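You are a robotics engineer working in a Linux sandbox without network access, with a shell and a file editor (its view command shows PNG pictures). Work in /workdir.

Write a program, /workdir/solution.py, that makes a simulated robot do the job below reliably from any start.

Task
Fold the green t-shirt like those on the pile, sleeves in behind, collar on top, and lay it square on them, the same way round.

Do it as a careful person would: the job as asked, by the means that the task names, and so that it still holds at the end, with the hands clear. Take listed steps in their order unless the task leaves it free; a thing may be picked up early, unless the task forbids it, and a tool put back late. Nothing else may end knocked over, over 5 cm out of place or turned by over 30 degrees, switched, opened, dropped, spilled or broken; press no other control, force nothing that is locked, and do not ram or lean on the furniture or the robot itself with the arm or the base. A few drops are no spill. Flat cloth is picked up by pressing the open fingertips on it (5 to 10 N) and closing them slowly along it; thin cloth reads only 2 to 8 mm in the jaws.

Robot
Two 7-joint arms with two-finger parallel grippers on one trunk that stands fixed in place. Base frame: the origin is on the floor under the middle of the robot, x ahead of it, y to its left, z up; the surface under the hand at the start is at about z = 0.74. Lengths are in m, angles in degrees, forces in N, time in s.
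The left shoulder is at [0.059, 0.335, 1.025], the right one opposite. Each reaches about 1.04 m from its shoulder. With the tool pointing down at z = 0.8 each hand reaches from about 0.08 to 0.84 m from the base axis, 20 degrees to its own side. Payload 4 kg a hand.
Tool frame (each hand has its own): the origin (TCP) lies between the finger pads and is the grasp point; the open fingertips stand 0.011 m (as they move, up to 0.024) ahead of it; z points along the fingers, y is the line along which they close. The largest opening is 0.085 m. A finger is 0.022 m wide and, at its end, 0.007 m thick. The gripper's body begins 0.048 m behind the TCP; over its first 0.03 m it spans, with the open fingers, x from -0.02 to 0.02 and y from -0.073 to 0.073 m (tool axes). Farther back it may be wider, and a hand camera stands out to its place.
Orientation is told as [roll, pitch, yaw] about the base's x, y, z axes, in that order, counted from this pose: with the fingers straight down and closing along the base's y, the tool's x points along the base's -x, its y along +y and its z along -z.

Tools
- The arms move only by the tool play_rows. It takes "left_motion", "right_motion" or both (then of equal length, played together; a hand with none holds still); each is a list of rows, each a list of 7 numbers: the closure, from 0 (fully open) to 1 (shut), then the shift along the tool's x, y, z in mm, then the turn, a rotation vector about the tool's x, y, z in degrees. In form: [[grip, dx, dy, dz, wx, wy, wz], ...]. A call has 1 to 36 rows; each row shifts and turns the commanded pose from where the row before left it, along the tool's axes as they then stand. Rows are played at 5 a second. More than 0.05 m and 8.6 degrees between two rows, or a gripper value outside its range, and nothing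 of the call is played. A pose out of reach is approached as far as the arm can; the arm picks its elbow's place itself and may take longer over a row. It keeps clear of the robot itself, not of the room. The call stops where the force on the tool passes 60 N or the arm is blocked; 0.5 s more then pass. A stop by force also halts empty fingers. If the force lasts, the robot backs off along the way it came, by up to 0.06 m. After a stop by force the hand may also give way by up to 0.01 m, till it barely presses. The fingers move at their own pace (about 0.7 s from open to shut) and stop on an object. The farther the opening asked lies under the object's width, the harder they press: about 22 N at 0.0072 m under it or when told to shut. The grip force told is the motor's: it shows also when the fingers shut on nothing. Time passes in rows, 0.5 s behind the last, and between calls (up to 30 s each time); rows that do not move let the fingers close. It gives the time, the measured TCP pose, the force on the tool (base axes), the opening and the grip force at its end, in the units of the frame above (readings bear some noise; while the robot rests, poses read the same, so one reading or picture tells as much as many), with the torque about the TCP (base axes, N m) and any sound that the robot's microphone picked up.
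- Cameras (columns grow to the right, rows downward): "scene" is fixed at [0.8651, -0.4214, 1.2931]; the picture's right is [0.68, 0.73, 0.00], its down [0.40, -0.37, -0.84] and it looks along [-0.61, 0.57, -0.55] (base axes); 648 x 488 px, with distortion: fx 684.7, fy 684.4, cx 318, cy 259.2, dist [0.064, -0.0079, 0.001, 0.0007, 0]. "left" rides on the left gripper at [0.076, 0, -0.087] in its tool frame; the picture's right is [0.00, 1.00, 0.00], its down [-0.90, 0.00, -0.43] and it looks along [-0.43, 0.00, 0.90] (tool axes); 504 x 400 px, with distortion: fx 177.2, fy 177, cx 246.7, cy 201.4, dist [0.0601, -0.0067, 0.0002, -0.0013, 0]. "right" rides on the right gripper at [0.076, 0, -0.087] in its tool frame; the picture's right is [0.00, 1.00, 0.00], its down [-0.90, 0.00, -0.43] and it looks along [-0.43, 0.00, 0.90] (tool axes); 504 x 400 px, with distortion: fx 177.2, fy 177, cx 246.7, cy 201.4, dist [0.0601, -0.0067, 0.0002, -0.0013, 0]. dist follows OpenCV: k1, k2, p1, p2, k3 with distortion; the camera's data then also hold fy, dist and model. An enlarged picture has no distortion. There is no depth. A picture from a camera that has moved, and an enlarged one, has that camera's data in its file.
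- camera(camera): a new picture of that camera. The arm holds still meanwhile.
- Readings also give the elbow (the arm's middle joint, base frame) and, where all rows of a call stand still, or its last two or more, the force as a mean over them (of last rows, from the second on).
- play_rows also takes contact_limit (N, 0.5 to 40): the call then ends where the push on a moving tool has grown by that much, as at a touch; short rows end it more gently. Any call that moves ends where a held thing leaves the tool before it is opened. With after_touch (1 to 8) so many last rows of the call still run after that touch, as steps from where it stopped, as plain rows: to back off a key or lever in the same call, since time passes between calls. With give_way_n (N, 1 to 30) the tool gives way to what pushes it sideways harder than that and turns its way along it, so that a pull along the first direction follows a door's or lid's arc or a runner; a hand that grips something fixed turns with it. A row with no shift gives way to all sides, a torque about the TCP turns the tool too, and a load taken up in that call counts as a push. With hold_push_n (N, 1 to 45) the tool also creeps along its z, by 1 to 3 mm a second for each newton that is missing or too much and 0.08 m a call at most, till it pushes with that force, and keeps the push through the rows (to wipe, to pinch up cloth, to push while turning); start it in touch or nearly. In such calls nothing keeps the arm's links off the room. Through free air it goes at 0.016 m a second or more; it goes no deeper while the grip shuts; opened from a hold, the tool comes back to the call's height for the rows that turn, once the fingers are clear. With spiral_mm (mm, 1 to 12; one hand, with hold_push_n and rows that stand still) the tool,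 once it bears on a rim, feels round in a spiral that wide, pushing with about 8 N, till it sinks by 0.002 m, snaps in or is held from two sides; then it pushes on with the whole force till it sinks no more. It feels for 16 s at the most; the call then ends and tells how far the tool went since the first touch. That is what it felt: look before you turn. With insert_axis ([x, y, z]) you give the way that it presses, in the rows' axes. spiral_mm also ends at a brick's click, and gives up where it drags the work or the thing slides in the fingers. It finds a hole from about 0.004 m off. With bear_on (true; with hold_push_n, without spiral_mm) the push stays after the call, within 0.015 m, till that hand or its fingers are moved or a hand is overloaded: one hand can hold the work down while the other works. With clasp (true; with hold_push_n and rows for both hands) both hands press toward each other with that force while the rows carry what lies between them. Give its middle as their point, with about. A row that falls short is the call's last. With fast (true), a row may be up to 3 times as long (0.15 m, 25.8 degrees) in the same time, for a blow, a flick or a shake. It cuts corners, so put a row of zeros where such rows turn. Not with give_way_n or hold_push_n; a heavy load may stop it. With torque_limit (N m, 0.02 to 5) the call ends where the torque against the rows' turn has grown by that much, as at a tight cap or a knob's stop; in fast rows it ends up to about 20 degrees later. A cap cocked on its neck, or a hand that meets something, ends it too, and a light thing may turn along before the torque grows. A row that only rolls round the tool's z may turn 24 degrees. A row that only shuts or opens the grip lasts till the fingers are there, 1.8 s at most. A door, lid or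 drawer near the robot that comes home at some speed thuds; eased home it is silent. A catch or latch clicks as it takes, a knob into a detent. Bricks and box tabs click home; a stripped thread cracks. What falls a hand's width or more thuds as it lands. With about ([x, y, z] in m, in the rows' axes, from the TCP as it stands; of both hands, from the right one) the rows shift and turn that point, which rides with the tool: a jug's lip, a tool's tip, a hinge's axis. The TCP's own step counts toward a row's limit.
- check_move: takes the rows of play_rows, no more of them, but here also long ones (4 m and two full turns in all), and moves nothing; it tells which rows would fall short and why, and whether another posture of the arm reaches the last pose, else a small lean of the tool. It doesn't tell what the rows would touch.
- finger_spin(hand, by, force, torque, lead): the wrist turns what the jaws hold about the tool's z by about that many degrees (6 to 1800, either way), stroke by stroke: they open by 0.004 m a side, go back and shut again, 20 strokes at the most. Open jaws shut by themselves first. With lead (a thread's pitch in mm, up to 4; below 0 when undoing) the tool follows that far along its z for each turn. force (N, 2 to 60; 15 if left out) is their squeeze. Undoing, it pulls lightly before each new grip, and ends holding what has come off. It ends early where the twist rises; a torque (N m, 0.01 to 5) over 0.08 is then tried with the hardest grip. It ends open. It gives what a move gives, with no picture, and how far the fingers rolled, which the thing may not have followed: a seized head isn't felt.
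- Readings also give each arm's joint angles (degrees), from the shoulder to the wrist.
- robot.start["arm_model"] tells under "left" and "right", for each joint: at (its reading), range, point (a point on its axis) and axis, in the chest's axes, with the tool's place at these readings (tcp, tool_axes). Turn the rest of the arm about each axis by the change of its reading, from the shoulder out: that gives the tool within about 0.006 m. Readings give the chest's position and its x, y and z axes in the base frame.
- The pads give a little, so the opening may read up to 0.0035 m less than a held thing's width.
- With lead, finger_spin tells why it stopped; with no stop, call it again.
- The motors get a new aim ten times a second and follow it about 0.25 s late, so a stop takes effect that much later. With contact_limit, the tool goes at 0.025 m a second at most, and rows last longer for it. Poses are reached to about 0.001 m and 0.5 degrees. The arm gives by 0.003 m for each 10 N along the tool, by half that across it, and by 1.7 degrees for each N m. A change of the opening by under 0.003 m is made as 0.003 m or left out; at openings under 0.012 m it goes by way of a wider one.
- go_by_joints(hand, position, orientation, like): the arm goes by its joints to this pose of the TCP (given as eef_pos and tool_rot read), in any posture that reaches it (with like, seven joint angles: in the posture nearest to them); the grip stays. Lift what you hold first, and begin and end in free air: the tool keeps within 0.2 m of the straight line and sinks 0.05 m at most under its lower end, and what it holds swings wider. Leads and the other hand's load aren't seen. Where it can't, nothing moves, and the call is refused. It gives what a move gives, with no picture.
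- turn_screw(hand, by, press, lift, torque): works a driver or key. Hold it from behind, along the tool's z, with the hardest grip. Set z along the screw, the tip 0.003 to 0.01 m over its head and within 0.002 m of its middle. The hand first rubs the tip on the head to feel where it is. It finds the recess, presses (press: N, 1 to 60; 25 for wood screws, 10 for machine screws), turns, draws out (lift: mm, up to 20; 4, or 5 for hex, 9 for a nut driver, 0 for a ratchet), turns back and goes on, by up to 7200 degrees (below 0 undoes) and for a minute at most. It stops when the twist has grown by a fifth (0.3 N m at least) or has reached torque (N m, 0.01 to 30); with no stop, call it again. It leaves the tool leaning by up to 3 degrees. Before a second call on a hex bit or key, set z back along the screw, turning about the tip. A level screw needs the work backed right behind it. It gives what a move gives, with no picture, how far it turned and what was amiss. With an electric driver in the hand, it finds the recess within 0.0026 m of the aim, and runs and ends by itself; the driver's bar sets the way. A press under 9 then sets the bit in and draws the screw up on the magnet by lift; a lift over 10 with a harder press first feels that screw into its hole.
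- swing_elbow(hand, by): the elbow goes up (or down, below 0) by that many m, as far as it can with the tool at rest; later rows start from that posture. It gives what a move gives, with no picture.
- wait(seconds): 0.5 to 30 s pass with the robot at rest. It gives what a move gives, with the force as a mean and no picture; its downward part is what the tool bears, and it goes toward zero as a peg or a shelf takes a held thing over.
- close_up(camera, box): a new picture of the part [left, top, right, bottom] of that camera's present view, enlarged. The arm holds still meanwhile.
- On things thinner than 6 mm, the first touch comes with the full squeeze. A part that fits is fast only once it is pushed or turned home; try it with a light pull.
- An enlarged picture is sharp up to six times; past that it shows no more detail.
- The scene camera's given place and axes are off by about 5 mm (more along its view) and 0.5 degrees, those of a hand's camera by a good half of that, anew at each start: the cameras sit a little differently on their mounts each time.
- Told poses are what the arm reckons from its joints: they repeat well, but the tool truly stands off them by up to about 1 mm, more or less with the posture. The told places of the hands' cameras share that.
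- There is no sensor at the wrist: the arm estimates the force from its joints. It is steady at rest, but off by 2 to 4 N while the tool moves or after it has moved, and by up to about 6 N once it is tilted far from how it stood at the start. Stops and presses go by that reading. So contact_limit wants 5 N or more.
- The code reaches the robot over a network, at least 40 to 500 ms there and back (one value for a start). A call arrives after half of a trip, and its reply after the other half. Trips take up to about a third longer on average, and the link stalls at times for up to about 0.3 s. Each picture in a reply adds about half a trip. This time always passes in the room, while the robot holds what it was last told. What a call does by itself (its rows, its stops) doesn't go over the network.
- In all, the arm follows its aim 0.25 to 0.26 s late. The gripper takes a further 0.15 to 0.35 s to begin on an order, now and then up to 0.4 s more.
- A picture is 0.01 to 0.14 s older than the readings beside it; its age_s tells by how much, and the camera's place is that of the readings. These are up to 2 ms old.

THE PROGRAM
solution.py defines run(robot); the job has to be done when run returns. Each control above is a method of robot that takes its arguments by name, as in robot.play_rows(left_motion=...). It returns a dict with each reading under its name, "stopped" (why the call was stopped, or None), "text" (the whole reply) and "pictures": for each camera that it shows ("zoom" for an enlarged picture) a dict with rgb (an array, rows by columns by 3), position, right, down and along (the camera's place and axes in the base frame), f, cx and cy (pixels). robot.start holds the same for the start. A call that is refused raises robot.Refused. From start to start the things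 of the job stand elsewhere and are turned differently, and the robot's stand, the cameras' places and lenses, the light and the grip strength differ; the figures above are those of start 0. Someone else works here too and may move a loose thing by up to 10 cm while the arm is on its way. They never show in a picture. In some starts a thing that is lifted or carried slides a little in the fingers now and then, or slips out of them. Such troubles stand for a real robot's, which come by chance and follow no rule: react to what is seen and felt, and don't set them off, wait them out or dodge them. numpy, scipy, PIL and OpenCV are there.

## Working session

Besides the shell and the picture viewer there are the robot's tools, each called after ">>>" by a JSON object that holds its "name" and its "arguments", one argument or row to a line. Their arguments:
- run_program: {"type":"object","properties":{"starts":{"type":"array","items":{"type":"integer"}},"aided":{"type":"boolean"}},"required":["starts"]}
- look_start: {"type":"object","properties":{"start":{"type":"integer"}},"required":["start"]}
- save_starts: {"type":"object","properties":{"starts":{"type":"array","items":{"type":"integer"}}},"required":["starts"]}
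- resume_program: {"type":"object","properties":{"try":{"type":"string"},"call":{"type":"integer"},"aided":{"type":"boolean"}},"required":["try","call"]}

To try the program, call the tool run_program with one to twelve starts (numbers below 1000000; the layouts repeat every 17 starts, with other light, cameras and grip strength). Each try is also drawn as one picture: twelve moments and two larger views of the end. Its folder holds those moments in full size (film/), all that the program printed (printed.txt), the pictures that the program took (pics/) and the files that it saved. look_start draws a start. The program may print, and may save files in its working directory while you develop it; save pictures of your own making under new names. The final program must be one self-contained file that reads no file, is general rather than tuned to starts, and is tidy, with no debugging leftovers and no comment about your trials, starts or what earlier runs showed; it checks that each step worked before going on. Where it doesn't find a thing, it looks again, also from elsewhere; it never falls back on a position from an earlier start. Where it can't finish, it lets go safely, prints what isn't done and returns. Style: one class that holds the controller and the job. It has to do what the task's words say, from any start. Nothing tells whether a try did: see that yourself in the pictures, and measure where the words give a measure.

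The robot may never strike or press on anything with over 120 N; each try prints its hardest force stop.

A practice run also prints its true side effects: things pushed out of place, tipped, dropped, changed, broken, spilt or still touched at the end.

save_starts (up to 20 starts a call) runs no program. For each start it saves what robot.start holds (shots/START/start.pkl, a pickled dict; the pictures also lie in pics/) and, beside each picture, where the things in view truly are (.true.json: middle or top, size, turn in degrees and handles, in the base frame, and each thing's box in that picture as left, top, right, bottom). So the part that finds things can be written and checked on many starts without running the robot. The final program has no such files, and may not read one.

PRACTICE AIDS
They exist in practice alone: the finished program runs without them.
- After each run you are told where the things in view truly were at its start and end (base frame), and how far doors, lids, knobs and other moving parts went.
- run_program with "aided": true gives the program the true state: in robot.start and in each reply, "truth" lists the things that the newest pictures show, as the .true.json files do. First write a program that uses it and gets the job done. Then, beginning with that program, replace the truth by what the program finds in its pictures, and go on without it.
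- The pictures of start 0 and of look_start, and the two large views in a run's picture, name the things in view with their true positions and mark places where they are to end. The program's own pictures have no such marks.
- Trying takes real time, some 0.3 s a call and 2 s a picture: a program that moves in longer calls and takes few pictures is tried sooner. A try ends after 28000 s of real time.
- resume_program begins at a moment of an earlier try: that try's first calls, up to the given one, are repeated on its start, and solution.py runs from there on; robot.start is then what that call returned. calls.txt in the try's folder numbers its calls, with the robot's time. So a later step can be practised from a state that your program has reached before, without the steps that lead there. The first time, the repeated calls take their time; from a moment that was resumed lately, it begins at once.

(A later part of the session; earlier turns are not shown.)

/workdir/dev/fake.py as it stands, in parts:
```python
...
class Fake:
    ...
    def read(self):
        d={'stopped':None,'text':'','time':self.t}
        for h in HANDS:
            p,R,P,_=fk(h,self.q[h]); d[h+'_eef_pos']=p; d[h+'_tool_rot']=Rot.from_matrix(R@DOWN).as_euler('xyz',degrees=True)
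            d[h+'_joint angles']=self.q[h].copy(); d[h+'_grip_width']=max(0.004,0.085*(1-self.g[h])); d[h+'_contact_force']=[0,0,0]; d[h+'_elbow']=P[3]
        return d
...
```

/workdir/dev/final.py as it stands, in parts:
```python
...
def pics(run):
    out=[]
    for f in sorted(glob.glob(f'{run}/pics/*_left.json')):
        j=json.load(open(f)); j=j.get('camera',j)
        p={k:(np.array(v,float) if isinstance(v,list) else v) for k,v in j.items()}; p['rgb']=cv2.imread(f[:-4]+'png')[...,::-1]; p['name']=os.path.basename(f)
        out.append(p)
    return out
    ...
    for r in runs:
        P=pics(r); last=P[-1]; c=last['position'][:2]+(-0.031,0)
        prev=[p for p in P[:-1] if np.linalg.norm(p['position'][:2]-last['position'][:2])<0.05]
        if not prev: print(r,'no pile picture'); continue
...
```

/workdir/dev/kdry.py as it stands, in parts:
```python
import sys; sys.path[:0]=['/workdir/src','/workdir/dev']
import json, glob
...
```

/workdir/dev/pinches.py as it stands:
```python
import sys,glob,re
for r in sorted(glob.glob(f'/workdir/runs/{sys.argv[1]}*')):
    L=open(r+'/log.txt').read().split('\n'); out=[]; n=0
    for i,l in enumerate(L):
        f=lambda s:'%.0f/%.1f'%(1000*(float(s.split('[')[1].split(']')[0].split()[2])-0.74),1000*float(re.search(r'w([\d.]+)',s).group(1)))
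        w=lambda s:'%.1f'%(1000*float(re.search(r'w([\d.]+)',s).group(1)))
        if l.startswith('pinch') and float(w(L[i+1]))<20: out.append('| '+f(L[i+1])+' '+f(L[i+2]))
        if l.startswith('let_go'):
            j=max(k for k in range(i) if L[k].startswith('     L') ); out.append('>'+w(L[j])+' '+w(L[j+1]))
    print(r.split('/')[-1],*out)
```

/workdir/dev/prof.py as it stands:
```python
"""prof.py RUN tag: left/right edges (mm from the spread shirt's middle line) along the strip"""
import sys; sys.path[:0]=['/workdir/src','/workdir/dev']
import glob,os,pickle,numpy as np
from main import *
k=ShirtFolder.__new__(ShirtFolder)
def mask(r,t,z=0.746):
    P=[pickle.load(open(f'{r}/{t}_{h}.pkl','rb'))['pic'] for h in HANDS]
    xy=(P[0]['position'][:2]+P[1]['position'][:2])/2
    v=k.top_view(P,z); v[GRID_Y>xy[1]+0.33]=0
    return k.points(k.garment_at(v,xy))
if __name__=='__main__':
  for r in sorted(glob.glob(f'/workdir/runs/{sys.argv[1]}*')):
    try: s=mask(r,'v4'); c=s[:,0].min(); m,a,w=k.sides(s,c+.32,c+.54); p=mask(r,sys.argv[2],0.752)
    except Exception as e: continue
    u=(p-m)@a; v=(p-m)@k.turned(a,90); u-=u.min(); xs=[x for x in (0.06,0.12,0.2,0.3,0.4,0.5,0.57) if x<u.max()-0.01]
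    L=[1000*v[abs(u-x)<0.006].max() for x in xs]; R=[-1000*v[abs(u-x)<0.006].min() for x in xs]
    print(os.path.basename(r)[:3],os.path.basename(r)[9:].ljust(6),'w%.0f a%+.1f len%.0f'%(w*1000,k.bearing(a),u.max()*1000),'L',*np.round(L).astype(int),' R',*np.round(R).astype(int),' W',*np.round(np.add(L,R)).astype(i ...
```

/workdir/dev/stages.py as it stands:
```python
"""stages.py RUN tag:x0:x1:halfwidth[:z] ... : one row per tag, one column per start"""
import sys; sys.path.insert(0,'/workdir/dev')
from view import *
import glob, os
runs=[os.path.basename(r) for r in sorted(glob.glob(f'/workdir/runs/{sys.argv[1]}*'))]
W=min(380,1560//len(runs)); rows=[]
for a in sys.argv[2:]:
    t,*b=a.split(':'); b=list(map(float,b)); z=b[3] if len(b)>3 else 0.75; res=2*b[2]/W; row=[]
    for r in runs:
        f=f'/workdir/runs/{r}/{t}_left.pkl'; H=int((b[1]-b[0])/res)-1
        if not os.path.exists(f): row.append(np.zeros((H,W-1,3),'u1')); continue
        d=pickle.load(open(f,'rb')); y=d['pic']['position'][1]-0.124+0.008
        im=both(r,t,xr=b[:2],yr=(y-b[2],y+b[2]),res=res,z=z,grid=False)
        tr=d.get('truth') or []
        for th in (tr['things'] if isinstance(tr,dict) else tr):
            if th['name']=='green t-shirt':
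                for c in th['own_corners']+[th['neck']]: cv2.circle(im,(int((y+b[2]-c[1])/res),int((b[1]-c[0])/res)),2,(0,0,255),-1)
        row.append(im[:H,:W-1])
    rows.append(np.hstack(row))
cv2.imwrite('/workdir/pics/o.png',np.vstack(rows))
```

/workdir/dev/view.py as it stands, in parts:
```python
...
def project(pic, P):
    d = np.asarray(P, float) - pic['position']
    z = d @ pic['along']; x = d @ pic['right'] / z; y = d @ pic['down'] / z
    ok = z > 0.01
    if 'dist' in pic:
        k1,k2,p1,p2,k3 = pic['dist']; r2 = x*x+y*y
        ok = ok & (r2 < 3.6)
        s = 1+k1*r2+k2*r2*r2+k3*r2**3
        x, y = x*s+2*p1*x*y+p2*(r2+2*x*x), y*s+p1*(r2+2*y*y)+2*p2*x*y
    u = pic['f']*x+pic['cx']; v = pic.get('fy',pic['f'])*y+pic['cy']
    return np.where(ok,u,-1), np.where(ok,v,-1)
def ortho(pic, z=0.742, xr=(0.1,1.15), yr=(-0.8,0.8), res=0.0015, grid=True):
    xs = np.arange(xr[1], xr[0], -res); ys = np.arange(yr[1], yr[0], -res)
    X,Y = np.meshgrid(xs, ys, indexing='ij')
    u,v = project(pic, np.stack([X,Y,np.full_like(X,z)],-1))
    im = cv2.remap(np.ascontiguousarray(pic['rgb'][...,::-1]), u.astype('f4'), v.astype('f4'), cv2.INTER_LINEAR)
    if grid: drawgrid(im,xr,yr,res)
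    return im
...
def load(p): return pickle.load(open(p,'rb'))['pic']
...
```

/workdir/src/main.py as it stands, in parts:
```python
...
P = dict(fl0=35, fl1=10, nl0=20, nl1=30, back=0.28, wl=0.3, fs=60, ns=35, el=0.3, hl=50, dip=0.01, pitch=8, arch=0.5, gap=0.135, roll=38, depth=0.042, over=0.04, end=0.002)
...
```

>>> {"name": "run_program", "arguments": {
  "starts": [24,29,19,33,17,21,26,31],
  "aided": true
}}

```text
start 24: the program ran to its end; ended at 132 s after 45 calls; force stops 0; side effects: crew shirt is still touched; picture: runs/019_start24/film.png
truly, at the start (base frame, m): green t-shirt middle [0.538, -0.135, 0.753], its own corners (two of the hem, then the upper outer ends) [[0.718, -0.372, 0.742], [0.747, 0.051, 0.741], [0.43, 0.129, 0.75], [0.414, -0.359, 0.778]], the middle of its top edge [0.402, -0.115, 0.742], 46% lying open; small martini glass middle [0.667, -0.495, 0.796], turned 90.0 degrees; folded green t-shirt middle [0.523, 0.326, 0.769], turned -89.0 degrees; folded green t-shirt middle [0.541, 0.331, 0.749], turned -91.0 degrees; napkin middle [0.479, -0.595, 0.74], its own corners [[0.345, -0.459, 0.741], [0.341, -0.719, 0.742], [0.604, -0.726, 0.741], [0.608, -0.466, 0.741]], 100% lying open; carafe stopper middle [0.66, -0.568, 0.758], turned 90.0 degrees
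truly, at the end (base frame, m): green t-shirt middle [0.657, -0.157, 0.747], its own corners (two of the hem, then the upper outer ends) [[0.924, -0.071, 0.781], [0.904, -0.353, 0.745], [0.464, -0.445, 0.746], [0.528, -0.072, 0.762]], the middle of its top edge [0.354, -0.101, 0.742], 67% lying open
e, 0.279)
    ~~~~~~~~~~~~~~^^^^^^^^^^^^^^^^^^^^
  File "solution.py", line 445, in fold_side
    self.pinch(grasps, sweeps)
    ~~~~~~~~~~^^^^^^^^^^^^^^^^
  File "solution.py", line 224, in pinch
    self.check_hold(grasps)
    ~~~~~~~~~~~~~~~^^^^^^^^
  File "solution.py", line 229, in check_hold
    raise RuntimeError(f"the {hand} hand holds no cloth")
RuntimeError: the left hand holds no cloth

start 29: the program ran to its end; ended at 227 s after 84 calls; force stops 0; side effects: none; picture: runs/019_start29/film.png
truly, at the start (base frame, m): green t-shirt middle [0.556, 0.073, 0.753], its own corners (two of the hem, then the upper outer ends) [[0.743, -0.158, 0.742], [0.757, 0.263, 0.741], [0.44, 0.333, 0.751], [0.438, -0.154, 0.778]], the middle of its top edge [0.42, 0.089, 0.742], 45% lying open; folded green t-shirt middle [0.524, 0.526, 0.769], turned -89.0 degrees; folded green t-shirt middle [0.541, 0.531, 0.749], turned -91.0 degrees; small martini glass middle [0.667, -0.295, 0.796], turned 90.0 degrees; napkin middle [0.478, -0.395, 0.74], its own corners [[0.345, -0.259, 0.741], [0.341, -0.519, 0.742], [0.604, -0.526, 0.741], [0.608, -0.266, 0.741]], 100% lying open
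truly, at the end (base frame, m): green t-shirt middle [0.514, 0.52, 0.793], its own corners (two of the hem, then the upper outer ends) [[0.66, 0.631, 0.789], [0.645, 0.367, 0.777], [0.576, 0.504, 0.799], [0.608, 0.544, 0.802]], the middle of its top edge [0.704, 0.486, 0.781], 31% lying open; folded green t-shirt middle [0.523, 0.526, 0.769], turned -89.0 degrees; folded green t-shirt middle [0.541, 0.531, 0.749], turned -91.0 degrees

start 19: the program ran to its end; ended at 226 s after 82 calls; force stops 0; side effects: none; picture: runs/019_start19/film.png
truly, at the start (base frame, m): green t-shirt middle [0.42, -0.125, 0.753], its own corners (two of the hem, then the upper outer ends) [[0.604, -0.359, 0.742], [0.624, 0.061, 0.741], [0.308, 0.136, 0.751], [0.299, -0.351, 0.777]], the middle of its top edge [0.284, -0.107, 0.742], 45% lying open; small martini glass middle [0.567, -0.495, 0.796], turned 90.0 degrees; carafe stopper middle [0.56, -0.568, 0.758], turned 90.0 degrees; atomiser cap middle [0.56, -0.622, 0.764], turned 90.0 degrees; small holder middle [0.56, -0.596, 0.746], turned -90.0 degrees; napkin middle [0.379, -0.595, 0.74], its own corners [[0.245, -0.459, 0.741], [0.241, -0.719, 0.742], [0.504, -0.726, 0.741], [0.508, -0.466, 0.741]], 100% lying open; folded green t-shirt middle [0.409, 0.33, 0.769], turned -88.0 degrees; copper cup middle [0.567, -0.696, 0.761], turned 90.0 degrees; folded green t-shirt middle [0.425, 0.336, 0.749], turned -90.0 degrees
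truly, at the end (base frame, m): green t-shirt middle [0.393, 0.33, 0.794], its own corners (two of the hem, then the upper outer ends) [[0.523, 0.483, 0.772], [0.523, 0.271, 0.792], [0.476, 0.305, 0.796], [0.468, 0.375, 0.808]], the middle of its top edge [0.58, 0.34, 0.781], 29% lying open; folded green t-shirt middle [0.409, 0.33, 0.769], turned -88.0 degrees; folded green t-shirt middle [0.425, 0.336, 0.749], turned -90.0 degrees

start 33: the program ran to its end; ended at 201 s after 83 calls; force stops 0; side effects: none; picture: runs/019_start33/film.png
truly, at the start (base frame, m): green t-shirt middle [0.404, 0.101, 0.753], its own corners (two of the hem, then the upper outer ends) [[0.599, -0.124, 0.742], [0.599, 0.296, 0.741], [0.279, 0.355, 0.752], [0.294, -0.132, 0.776]], the middle of its top edge [0.267, 0.111, 0.743], 45% lying open; small martini glass middle [0.567, -0.295, 0.796], turned 90.0 degrees; folded green t-shirt middle [0.415, 0.533, 0.769], turned -89.0 degrees; folded green t-shirt middle [0.432, 0.538, 0.749], turned -92.0 degrees; carafe stopper middle [0.56, -0.368, 0.758], turned 90.0 degrees; small holder middle [0.56, -0.396, 0.746], turned -90.0 degrees; atomiser cap middle [0.56, -0.422, 0.764], turned 90.0 degrees; laundry basket middle [0.78, 0.54, 0.777], turned -90.0 degrees; napkin middle [0.378, -0.395, 0.74], its own corners [[0.245, -0.259, 0.741], [0.241, -0.519, 0.742], [0.504, -0.526, 0.741], [0.508, -0.266, 0.741]], 100% lying open
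truly, at the end (base frame, m): green t-shirt middle [0.395, 0.536, 0.794], its own corners (two of the hem, then the upper outer ends) [[0.522, 0.614, 0.781], [0.55, 0.459, 0.784], [0.48, 0.54, 0.805], [0.463, 0.551, 0.793]], the middle of its top edge [0.587, 0.54, 0.781], 29% lying open; folded green t-shirt middle [0.415, 0.533, 0.769], turned -89.0 degrees; folded green t-shirt middle [0.432, 0.538, 0.749], turned -92.0 degrees

start 17: the program ran to its end; ended at 205 s after 84 calls; force stops 0; side effects: none; picture: runs/019_start17/film.png
truly, at the start (base frame, m): green t-shirt middle [0.545, -0.055, 0.753], its own corners (two of the hem, then the upper outer ends) [[0.748, -0.272, 0.742], [0.734, 0.151, 0.741], [0.41, 0.195, 0.751], [0.444, -0.291, 0.777]], the middle of its top edge [0.408, -0.049, 0.742], 45% lying open; folded green t-shirt middle [0.523, 0.426, 0.769], turned -89.0 degrees; folded green t-shirt middle [0.541, 0.431, 0.749], turned -91.0 degrees; small martini glass middle [0.667, -0.395, 0.796], turned 90.0 degrees
truly, at the end (base frame, m): green t-shirt middle [0.512, 0.43, 0.793], its own corners (two of the hem, then the upper outer ends) [[0.629, 0.595, 0.777], [0.656, 0.343, 0.79], [0.588, 0.418, 0.8], [0.598, 0.523, 0.794]], the middle of its top edge [0.692, 0.431, 0.781], 30% lying open; folded green t-shirt middle [0.523, 0.426, 0.769], turned -89.0 degrees; folded green t-shirt middle [0.541, 0.431, 0.749], turned -91.0 degrees

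start 21: the program ran to its end; ended at 233 s after 83 calls; force stops 0; side effects: none; picture: runs/019_start21/film.png
truly, at the start (base frame, m): green t-shirt middle [0.498, -0.005, 0.753], its own corners (two of the hem, then the upper outer ends) [[0.702, -0.221, 0.742], [0.684, 0.2, 0.741], [0.363, 0.246, 0.75], [0.398, -0.241, 0.777]], the middle of its top edge [0.361, 0.001, 0.742], 45% lying open; small martini glass middle [0.617, -0.345, 0.796], turned 90.0 degrees; folded green t-shirt middle [0.46, 0.479, 0.769], turned -90.0 degrees; folded green t-shirt middle [0.477, 0.482, 0.749], turned -93.0 degrees; napkin middle [0.428, -0.445, 0.74], its own corners [[0.295, -0.309, 0.741], [0.291, -0.569, 0.742], [0.554, -0.576, 0.741], [0.558, -0.316, 0.741]], 100% lying open; carafe stopper middle [0.61, -0.418, 0.758], turned 90.0 degrees
truly, at the end (base frame, m): green t-shirt middle [0.442, 0.479, 0.795], its own corners (two of the hem, then the upper outer ends) [[0.559, 0.568, 0.814], [0.618, 0.387, 0.785], [0.46, 0.49, 0.784], [0.499, 0.492, 0.795]], the middle of its top edge [0.611, 0.475, 0.781], 27% lying open; folded green t-shirt middle [0.46, 0.479, 0.769], turned -90.0 degrees; folded green t-shirt middle [0.477, 0.482, 0.749], turned -93.0 degrees

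start 26: the program ran to its end; ended at 214 s after 83 calls; force stops 0; side effects: none; picture: runs/019_start26/film.png
truly, at the start (base frame, m): green t-shirt middle [0.485, -0.133, 0.753], its own corners (two of the hem, then the upper outer ends) [[0.673, -0.364, 0.742], [0.688, 0.06, 0.741], [0.368, 0.126, 0.751], [0.368, -0.361, 0.777]], the middle of its top edge [0.349, -0.117, 0.742], 45% lying open; small martini glass middle [0.617, -0.495, 0.796], turned 90.0 degrees; carafe stopper middle [0.61, -0.568, 0.758], turned 90.0 degrees; folded green t-shirt middle [0.475, 0.332, 0.769], turned -88.0 degrees; napkin middle [0.428, -0.595, 0.74], its own corners [[0.295, -0.459, 0.741], [0.291, -0.719, 0.742], [0.554, -0.726, 0.741], [0.558, -0.466, 0.741]], 100% lying open; folded green t-shirt middle [0.491, 0.338, 0.749], turned -90.0 degrees; small holder middle [0.61, -0.596, 0.746], turned -90.0 degrees; atomiser cap middle [0.61, -0.622, 0.764], turned 90.0 degrees
truly, at the end (base frame, m): green t-shirt middle [0.47, 0.333, 0.791], its own corners (two of the hem, then the upper outer ends) [[0.569, 0.501, 0.747], [0.578, 0.239, 0.789], [0.566, 0.315, 0.785], [0.571, 0.378, 0.797]], the middle of its top edge [0.671, 0.33, 0.762], 33% lying open; folded green t-shirt middle [0.475, 0.332, 0.769], turned -88.0 degrees; folded green t-shirt middle [0.491, 0.338, 0.749], turned -90.0 degrees

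start 31: the program ran to its end; ended at 226 s after 83 calls; force stops 0; side effects: none; picture: runs/019_start31/film.png
truly, at the start (base frame, m): green t-shirt middle [0.414, 0.036, 0.753], its own corners (two of the hem, then the upper outer ends) [[0.634, -0.165, 0.742], [0.584, 0.253, 0.741], [0.26, 0.276, 0.75], [0.332, -0.208, 0.778]], the middle of its top edge [0.276, 0.031, 0.742], 45% lying open; small martini glass middle [0.567, -0.295, 0.796], turned 90.0 degrees; folded green t-shirt middle [0.424, 0.526, 0.769], turned -89.0 degrees; folded green t-shirt middle [0.441, 0.531, 0.749], turned -91.0 degrees; carafe stopper middle [0.56, -0.368, 0.758], turned 90.0 degrees; napkin middle [0.378, -0.395, 0.74], its own corners [[0.245, -0.259, 0.741], [0.241, -0.519, 0.742], [0.504, -0.526, 0.741], [0.508, -0.266, 0.741]], 100% lying open
truly, at the end (base frame, m): green t-shirt middle [0.406, 0.517, 0.796], its own corners (two of the hem, then the upper outer ends) [[0.566, 0.663, 0.785], [0.558, 0.379, 0.763], [0.459, 0.497, 0.797], [0.504, 0.561, 0.814]], the middle of its top edge [0.579, 0.468, 0.8], 28% lying open; folded green t-shirt middle [0.423, 0.526, 0.769], turned -89.0 degrees; folded green t-shirt middle [0.441, 0.531, 0.749], turned -91.0 degrees
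```

```bash
cd /workdir; python3 - <<'E'
s=open('dev/final.py').read()
s=s.replace("P=pics(r); last=P[-1]","P=[p for p in pics(r) if 'dist' in p]; last=P[-1]")
s=s.replace("        prev=[p for","        if not glob.glob(r+'/v9_left.pkl') and glob.glob(r+'/log.txt') and 'Traceback' in open(r+'/log.txt').read(): continue\n        prev=[p for")
open('dev/final.py','w').write(s)
E
ls runs/019_start17 runs/019_start17/pics | tr '\n' ' '; python3 dev/final.py 019; python3 dev/stages.py 019 v4:0.2:0.96:0.35 v5:0.22:0.97:0.2:0.755 v6:0.22:0.72:0.18:0.765; python3 dev/prof.py 019 v5; python3 dev/pinches.py 019
```

```text
runs/019_start17: calls.txt film film.png log.txt pics printed.txt side.pkl solution.py stereo0.pkl stereo1.pkl v1_left.pkl v1_right.pkl v2_left.pkl v3_left.pkl v3_right.pkl v4_left.pkl v4_right.pkl v5_left.pkl v5_right.pkl v6_left.pkl v6_right.pkl v7_left.pkl v8_left.pkl v9_left.pkl  runs/019_start17/pics: 000_left.json 000_left.png 000_right.json 000_right.png 000_scene.json 000_scene.png 004_left.json 004_left.png 005_right.json 005_right.png 007_left.json 007_left.png 022_left.json 022_left.png 023_right.json 023_right.png 037_left.json 037_left.png 038_right.json 038_right.png 049_scene.json 049_scene.png 062_scene.json 062_scene.png 069_left.json 069_left.png 070_right.json 070_right.png 077_scene.json 077_scene.png 080_left.json 080_left.png 081_right.json 081_right.png 083_left.json 083_left.png 086_left.json 086_left.png 092_scene.json 092_scene.png 094_scene.json 094_scene.png 096_scene.json 096_scene.png 100_left.json 100_left.png 102_zoom.json 102_zoom.png 105_zoom.json 105_zoom.png 107_zoom.json 107_zoom.png 019_start17 L+25 R+13 far+3 near-7 313x344 (274x347)
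019_start19 L+23 R+11 far+8 near+1 315x367 (281x356)
019_start21 L+11 R+5 far+3 near-3 295x352 (278x352)
019_start26 L+20 R+10 far+29 near+0 310x383 (279x354)
019_start29 L+13 R+23 far+19 near+2 314x374 (277x352)
019_start31 L+14 R+21 far-3 near-4 312x342 (275x350)
019_start33 L+9 R+8 far+11 near+9 294x373 (277x352)
019 17     w458 a-1.8 len626 L 129 135 139 147 150 145 131  R 145 146 137 138 139 138 139  W 274 280 276 284 288 282 270
019 19     w463 a-4.4 len637 L 132 137 137 142 140 138 131  R 145 149 145 144 145 146 144  W 277 286 282 286 285 284 275
019 21     w464 a-4.9 len645 L 150 155 152 153 153 145 134  R 135 140 138 134 136 138 140  W 286 295 290 287 289 283 274
019 26     w464 a-1.9 len611 L 138 146 144 146 147 142 132  R 116 123 126 131 137 142 142  W 254 268 271 277 284 285 274
019 29     w474 a-5.2 len627 L 145 144 140 141 140 139 135  R 147 152 153 149 149 149 144  W 292 297 293 290 289 288 279
019 31     w454 a+0.4 len629 L 132 134 136 139 142 140 129  R 144 148 149 147 148 146 143  W 276 282 284 286 290 286 272
019 33     w474 a-2.6 len641 L 142 142 136 137 136 134 129  R 142 146 142 138 137 140 141  W 284 288 279 275 272 274 270
019_start17 | 2/5.3 2/4.3 >4.7 4.0 | 5/6.5 9/5.3 >3.1 3.1 | 11/4.7 7/2.5 >4.0 2.5 | 10/2.8 10/2.8 >2.8 2.8 | 16/6.8 13/8.7 >6.5 5.3 | 6/5.6 11/6.8 >5.3 6.8
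019_start19 | 3/5.6 2/4.0 >5.2 4.0 | 5/3.2 9/4.4 >2.8 2.4 | 10/4.0 6/2.0 >4.0 2.0 | 14/2.8 12/1.6 >2.8 1.6 | 15/5.6 13/6.4 >5.2 5.2 | 8/6.4 13/8.8 >6.4 8.0
019_start21 | 2/6.3 1/5.0 >4.0 4.0 | 5/3.3 6/3.6 >2.6 3.3 | 11/5.0 8/3.3 >5.0 3.3 | 8/2.6 11/2.6 >2.6 2.6 | 15/3.3 12/7.3 >2.6 6.3 | 7/9.9 13/7.9 >9.2 7.6
019_start24 | 4/4.5 1/5.9 >3.9 3.9 | 7/7.3 8/6.4 >5.9 3.1 | 11/4.5 5/2.5 >4.5 2.0 | 10/0.0 12/2.8
019_start26 | 2/4.4 1/6.3 >4.4 5.2 | 5/6.3 6/6.3 >3.3 3.3 | 9/4.1 6/1.9 >4.1 2.2 | 10/1.9 11/2.2 >1.9 2.2 | 16/6.7 14/7.0 >5.9 6.7 | 13/7.8 14/8.1 >7.8 8.1
019_start29 | 2/5.6 1/5.6 >5.1 3.5 | 6/4.0 9/4.0 >2.4 4.0 | 11/3.5 11/2.4 >3.5 2.4 | 8/1.9 11/1.9 >1.9 1.9 | 18/6.4 15/6.4 >6.1 6.1 | 12/4.8 12/8.3 >4.8 6.7
019_start31 | -1/4.4 2/4.4 >4.0 4.0 | 3/6.0 8/3.6 >2.7 3.2 | 7/3.2 9/2.0 >3.2 2.0 | 8/2.7 11/2.0 >2.4 2.0 | 14/7.6 15/8.0 >6.0 7.2 | 15/5.2 9/16.8 >5.6 6.4
019_start33 | 3/4.5 2/4.8 >3.8 3.8 | 6/6.4 8/5.8 >4.8 3.2 | 12/2.9 11/3.2 >2.6 3.2 | 9/3.2 11/2.6 >3.2 2.6 | 14/6.7 13/5.8 >6.1 5.1 | 11/10.2 12/6.7 >9.3 6.4
```

View /workdir/pics/o.png

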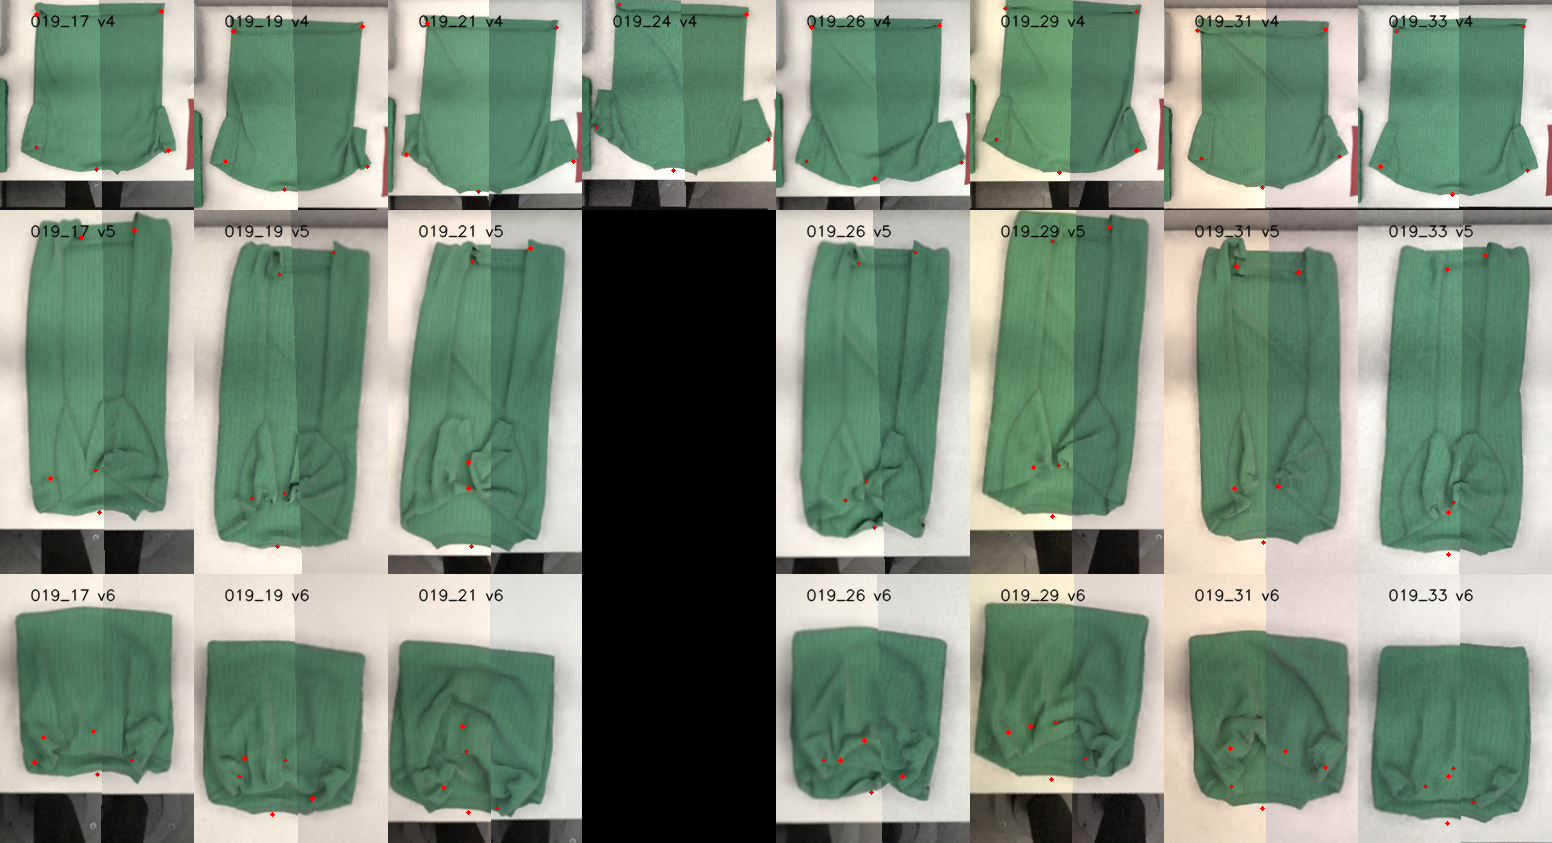

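View /workdir/pics/f.png

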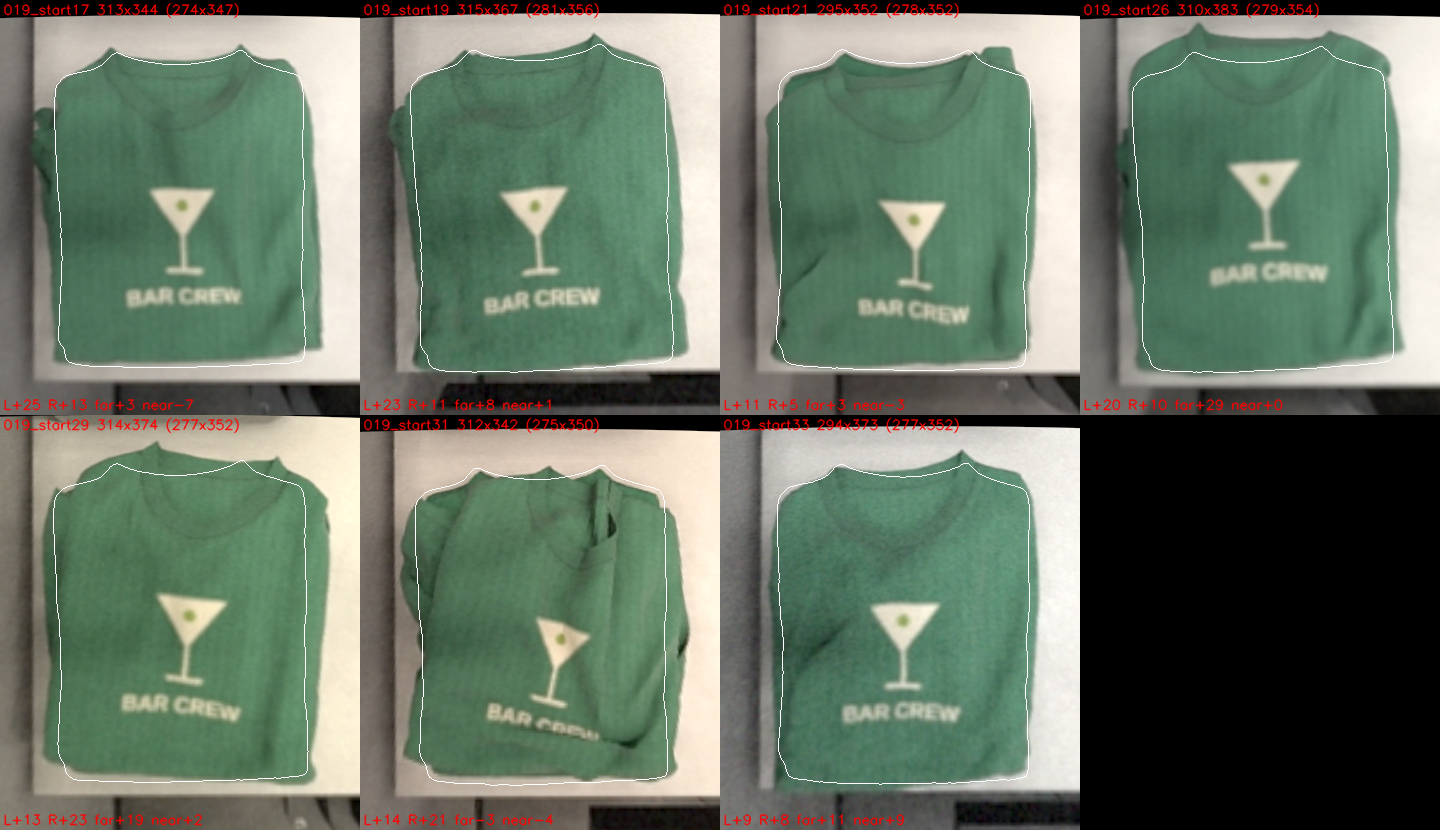

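```bash
cd /workdir; cat > dev/smooth.py <<'E'
"""smooth.py RUN: side views and height maps of the finished stack"""
import sys; sys.path[:0]=['/workdir/dev']
from view import *
import glob,os
def height(r):
    A,B=[load(f'{r}/stereo{i}.pkl') for i in (0,1)]
    c=(A['position'][:2]+B['position'][:2])/2+(-0.031,0.01); kw=dict(xr=(c[0]-0.21,c[0]+0.21),yr=(c[1]-0.17,c[1]+0.17),res=0.001,grid=False)
    zs=np.arange(0.765,0.85,0.002); S=[]
    def hp(im):
        g=im.astype('f4').mean(2); return cv2.GaussianBlur(g,(0,0),0.8)-cv2.GaussianBlur(g,(0,0),4)
    for z in zs:
        a,b=hp(ortho(A,z,**kw)),hp(ortho(B,z,**kw)); f=lambda x:cv2.GaussianBlur(x,(0,0),7)
        S.append(f(a*b)/np.sqrt(f(a*a)*f(b*b)+1e-6))
    S=np.array(S); return zs[S.argmax(0)],S.max(0),ortho(A,0.805,**kw)
rows=[]
for r in sorted(glob.glob(f'/workdir/runs/{sys.argv[1]}*')):
    if not os.path.exists(r+'/side.pkl'): continue
    s=load(r+'/side.pkl')['rgb'][...,::-1]; s=np.clip((s/np.percentile(s,97))**0.7*240,0,255).astype('u1'); s=cv2.resize(s,(380,225),interpolation=cv2.INTER_AREA)
    cv2.putText(s,os.path.basename(r),(3,14),0,.45,(0,0,255),1)
    if len(sys.argv)>2:
        h,q,im=height(r); col=cv2.applyColorMap(np.clip((h-0.78)/0.06*255,0,255).astype('u1'),cv2.COLORMAP_JET); col[q<0.25]=0
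        s=np.vstack([s,cv2.resize(np.hstack([col,im]),(380,235),interpolation=cv2.INTER_AREA)])
    rows.append(s)
while len(rows)%4: rows.append(rows[0]*0)
cv2.imwrite('/workdir/pics/s.png',np.vstack([np.hstack(rows[k:k+4]) for k in range(0,len(rows),4)]))
E
python3 dev/smooth.py 019 h; cat > dev/tops.py <<'E'
import pickle,glob,sys,re
for r in sorted(glob.glob(f'/workdir/runs/{sys.argv[1]}*')):
    out=[]
    for f in sorted(glob.glob(r+'/v*_left.pkl'),key=lambda f:int(re.search(r'/v(\d+)_',f).group(1)))[3:]:
        tr=pickle.load(open(f,'rb'))['truth'] or []; th=tr['things'] if isinstance(tr,dict) else tr
        out+=[t['top_z'] for t in th if t['name']=='green t-shirt']
    o=[eval(l.split('outline',1)[1]) for l in open(r+'/log.txt') if '== outline' in l]
    print(r[14:],out,['%.0fx%.0f'%(1000*x['width'],1000*x['length']) for x in o])
E
python3 dev/tops.py 019
```

```text
019_start17 [0.778, 0.783, 0.804, 0.804, 0.804, 0.829] ['274x352', '280x315', '298x349']
019_start19 [0.771, 0.783, 0.8, 0.8, 0.8, 0.832] ['276x352', '287x318', '291x354']
019_start21 [0.775, 0.782, 0.793, 0.793, 0.793, 0.833] ['274x352', '292x310', '287x344']
019_start24 [0.789] []
019_start26 [0.799, 0.792, 0.802, 0.802, 0.802, 0.824] ['276x353', '274x319', '294x377']
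019_start29 [0.774, 0.784, 0.804, 0.804, 0.804, 0.83] ['276x353', '293x321', '302x363']
019_start31 [0.775, 0.798, 0.816, 0.816, 0.816, 0.828] ['278x355', '284x324', '298x341']
019_start33 [0.771, 0.786, 0.795, 0.795, 0.795, 0.829] ['276x354', '286x326', '286x371']
```

View /workdir/pics/s.png

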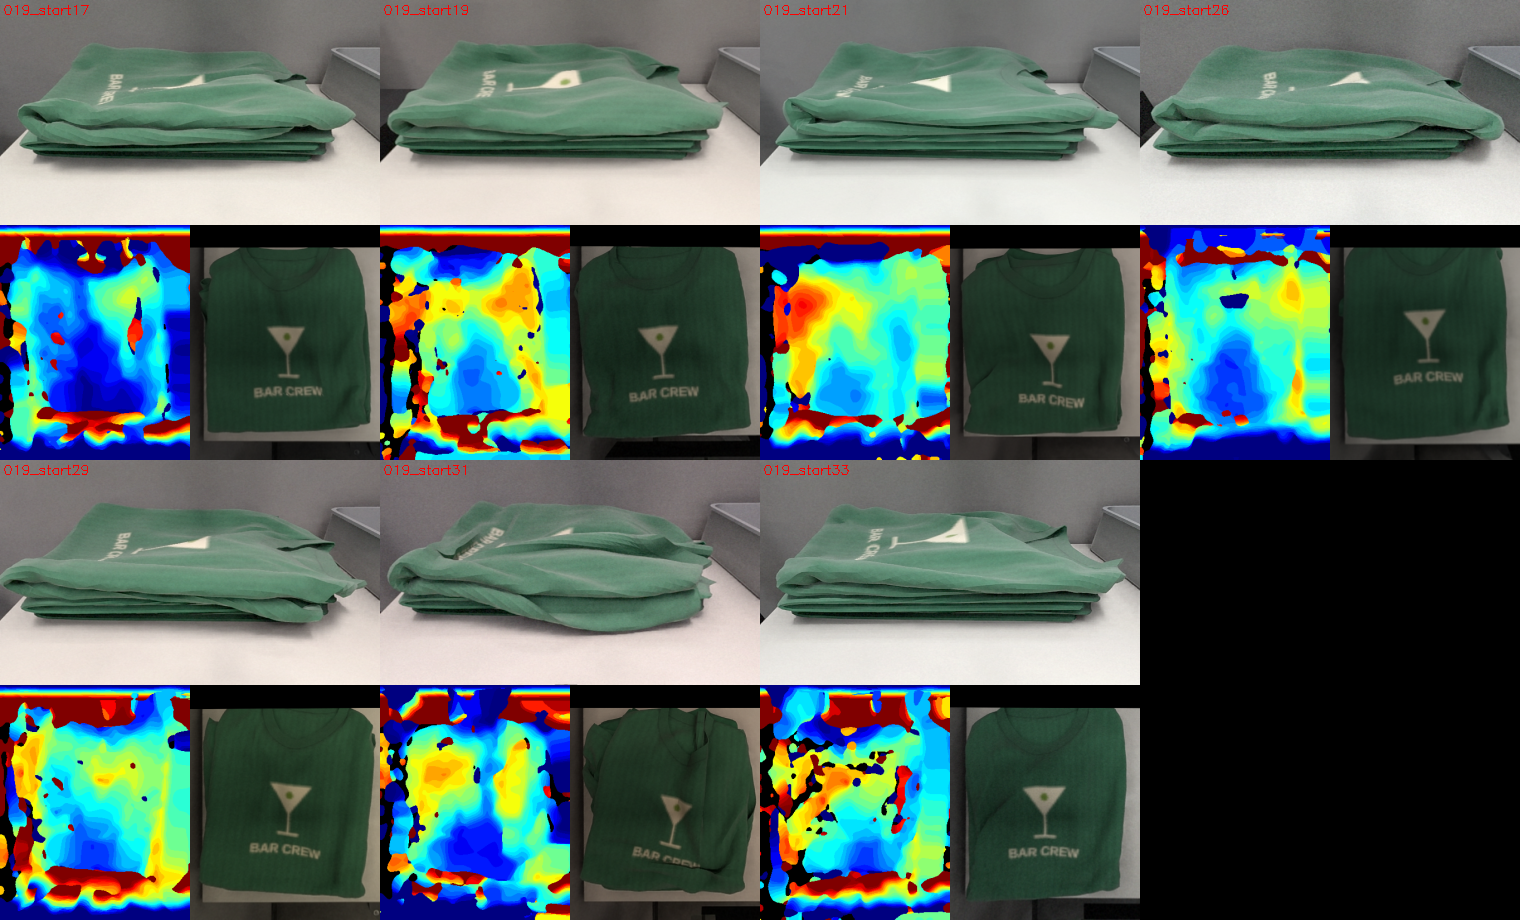

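```bash
cd /workdir; python3 dev/final.py 014 015 016 017; sed -n '/def carrying/,/def look_at/p;/def stack/,/def look_at/p' src/main_014.py | head -50; for r in 015_start2 016_start2 017_start2; do grep -n "^P = " runs/$r/solution.py; done; python3 - <<'E'
import cv2,numpy as np,glob
rows=[]
for r in ['019_start31','019_start17','019_start19','019_start26','019_start29','019_start33','019_start21']:
    f=sorted(glob.glob(f'/workdir/runs/{r}/pics/*_scene.png'))[-3:-1]
    ims=[cv2.resize(cv2.imread(x),(324,244),interpolation=cv2.INTER_AREA) for x in f]
    im=np.vstack(ims); im=np.clip((im/np.percentile(im,98))**0.7*245,0,255).astype('u1'); cv2.putText(im,r,(3,14),0,.45,(0,0,255),1); rows.append(im)
rows.append(rows[0]*0)
cv2.imwrite('/workdir/pics/o.png',np.vstack([np.hstack(rows[:4]),np.hstack(rows[4:])]))
E
```

```text
/workdir/runs/014_start12 no pile picture
014_start16 L+29 R+4 far+28 near+1 316x385 (282x356)
014_start2 L+13 R+32 far+26 near+9 324x387 (277x351)
014_start7 L+31 R+15 far+24 near+18 322x393 (276x350)
/workdir/runs/015_start12 no pile picture
015_start16 L-179 R-7 far+104 near-50 212x409 (399x355)
015_start2 L+23 R+39 far+20 near+20 339x392 (277x350)
015_start7 L-28 R+27 far+0 near+42 207x415 (209x371)
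016_start2 L+14 R+1 far-3 near+6 294x354 (277x351)
017_start2 L+18 R-3 far+30 near+12 292x394 (277x350)
    def carrying(self, centre, z, turn, **pace):
        """A way with the hands close together on the fold, leaning apart to clear each other."""
        way = self.pair(centre, z, turn, 0.14, {"left": 90, "right": -270}, **pace)
        way["left"][5] = -12 * np.clip((self.pile_at[1] - 0.08 - centre[1]) / 0.3, 0, 1)
        way["right"][5] = 20
        return way

    def stack(self, packet, pile):
    def stack(self, packet, pile):
        """Lift the folded shirt by its fold and lay it on the pile, collar first."""
        """Lift the folded shirt by its fold and lay it on the pile, collar first."""
        turn, length = self.bearing(packet["along"]), packet["length"]
        turn, length = self.bearing(packet["along"]), packet["length"]
        fold = packet["centre"] + (length / 2 - 0.01) * packet["along"]
        fold = packet["centre"] + (length / 2 - 0.01) * packet["along"]
        way = self.carrying(fold, TABLE + 0.003, turn)
        way = self.carrying(fold, TABLE + 0.003, turn)
        grasps = {hand: np.r_[way[hand][:6], self.closure(0.05)] for hand in HANDS}
        grasps = {hand: np.r_[way[hand][:6], self.closure(0.05)] for hand in HANDS}
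        self.move({hand: grasps[hand] + [0, 0.08 * SIDE[hand], 0.15, 0, 0, 0, 0] for hand in HANDS})
        self.move({hand: grasps[hand] + [0, 0.08 * SIDE[hand], 0.15, 0, 0, 0, 0] for hand in HANDS})
        self.pinch(grasps, clearance=0.012)
        self.pinch(grasps, clearance=0.012)
        top = pile["top"]
        top = pile["top"]
        high = top + length + 0.03
        high = top + length + 0.03
        self.move(self.carrying(fold, TABLE + 0.05, turn, step=0.015),
        self.move(self.carrying(fold, TABLE + 0.05, turn, step=0.015),
                  *[self.carrying(fold - back * packet["along"], z, turn)
                  *[self.carrying(fold - back * packet["along"], z, turn)
                    for back, z in ((0.085, TABLE + 0.22), (0.21, TABLE + 0.36), (0.21, high))])
                    for back, z in ((0.085, TABLE + 0.22), (0.21, TABLE + 0.36), (0.21, high))])
        self.check_hold(HANDS)
        self.check_hold(HANDS)
        along, turn = pile["along"], self.bearing(pile["along"])
        along, turn = pile["along"], self.bearing(pile["along"])
        end = pile["centre"] - (length / 2 - 0.018) * along
        end = pile["centre"] - (length / 2 - 0.018) * along
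        touch = end + (length + 0.01) * along
        touch = end + (length + 0.01) * along
        self.move(self.carrying((touch[0] - 0.15, touch[1] - 0.22), high, turn, step=0.03),
        self.move(self.carrying((touch[0] - 0.15, touch[1] - 0.22), high, turn, step=0.03),
                  self.carrying(touch - 0.02 * along, high, turn, step=0.025), self.carrying(touch, high - 0.01, turn, rows=5))
                  self.carrying(touch - 0.02 * along, high, turn, step=0.025), self.carrying(touch, high - 0.01, turn, rows=5))
        self.check_hold(HANDS)
        self.check_hold(HANDS)
        self.move(self.carrying(touch, top + length - 0.025, turn, step=0.02),
        self.move(self.carrying(touch, top + length - 0.025, turn, step=0.02),
                  self.carrying(end + 0.205 * along, top + 0.17, turn, step=0.03),
26:P = dict(fl0=35, fl1=10, nl0=20, nl1=30, back=0.28, wl=0.3, fs=60, ns=35, el=0.3, hl=45, arch=0.5, gap=0.176, roll=33)
26:P = dict(fl0=35, fl1=10, nl0=20, nl1=30, back=0.28, wl=0.3, fs=60, ns=35, el=0.3, hl=45, arch=0.5, gap=0.135, roll=38, depth=0.042, over=0.01)
26:P = dict(fl0=35, fl1=10, nl0=20, nl1=30, back=0.28, wl=0.3, fs=60, ns=35, el=0.3, hl=45, arch=0.5, gap=0.135, roll=38, depth=0.042, over=0.05, end=0.006)
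```

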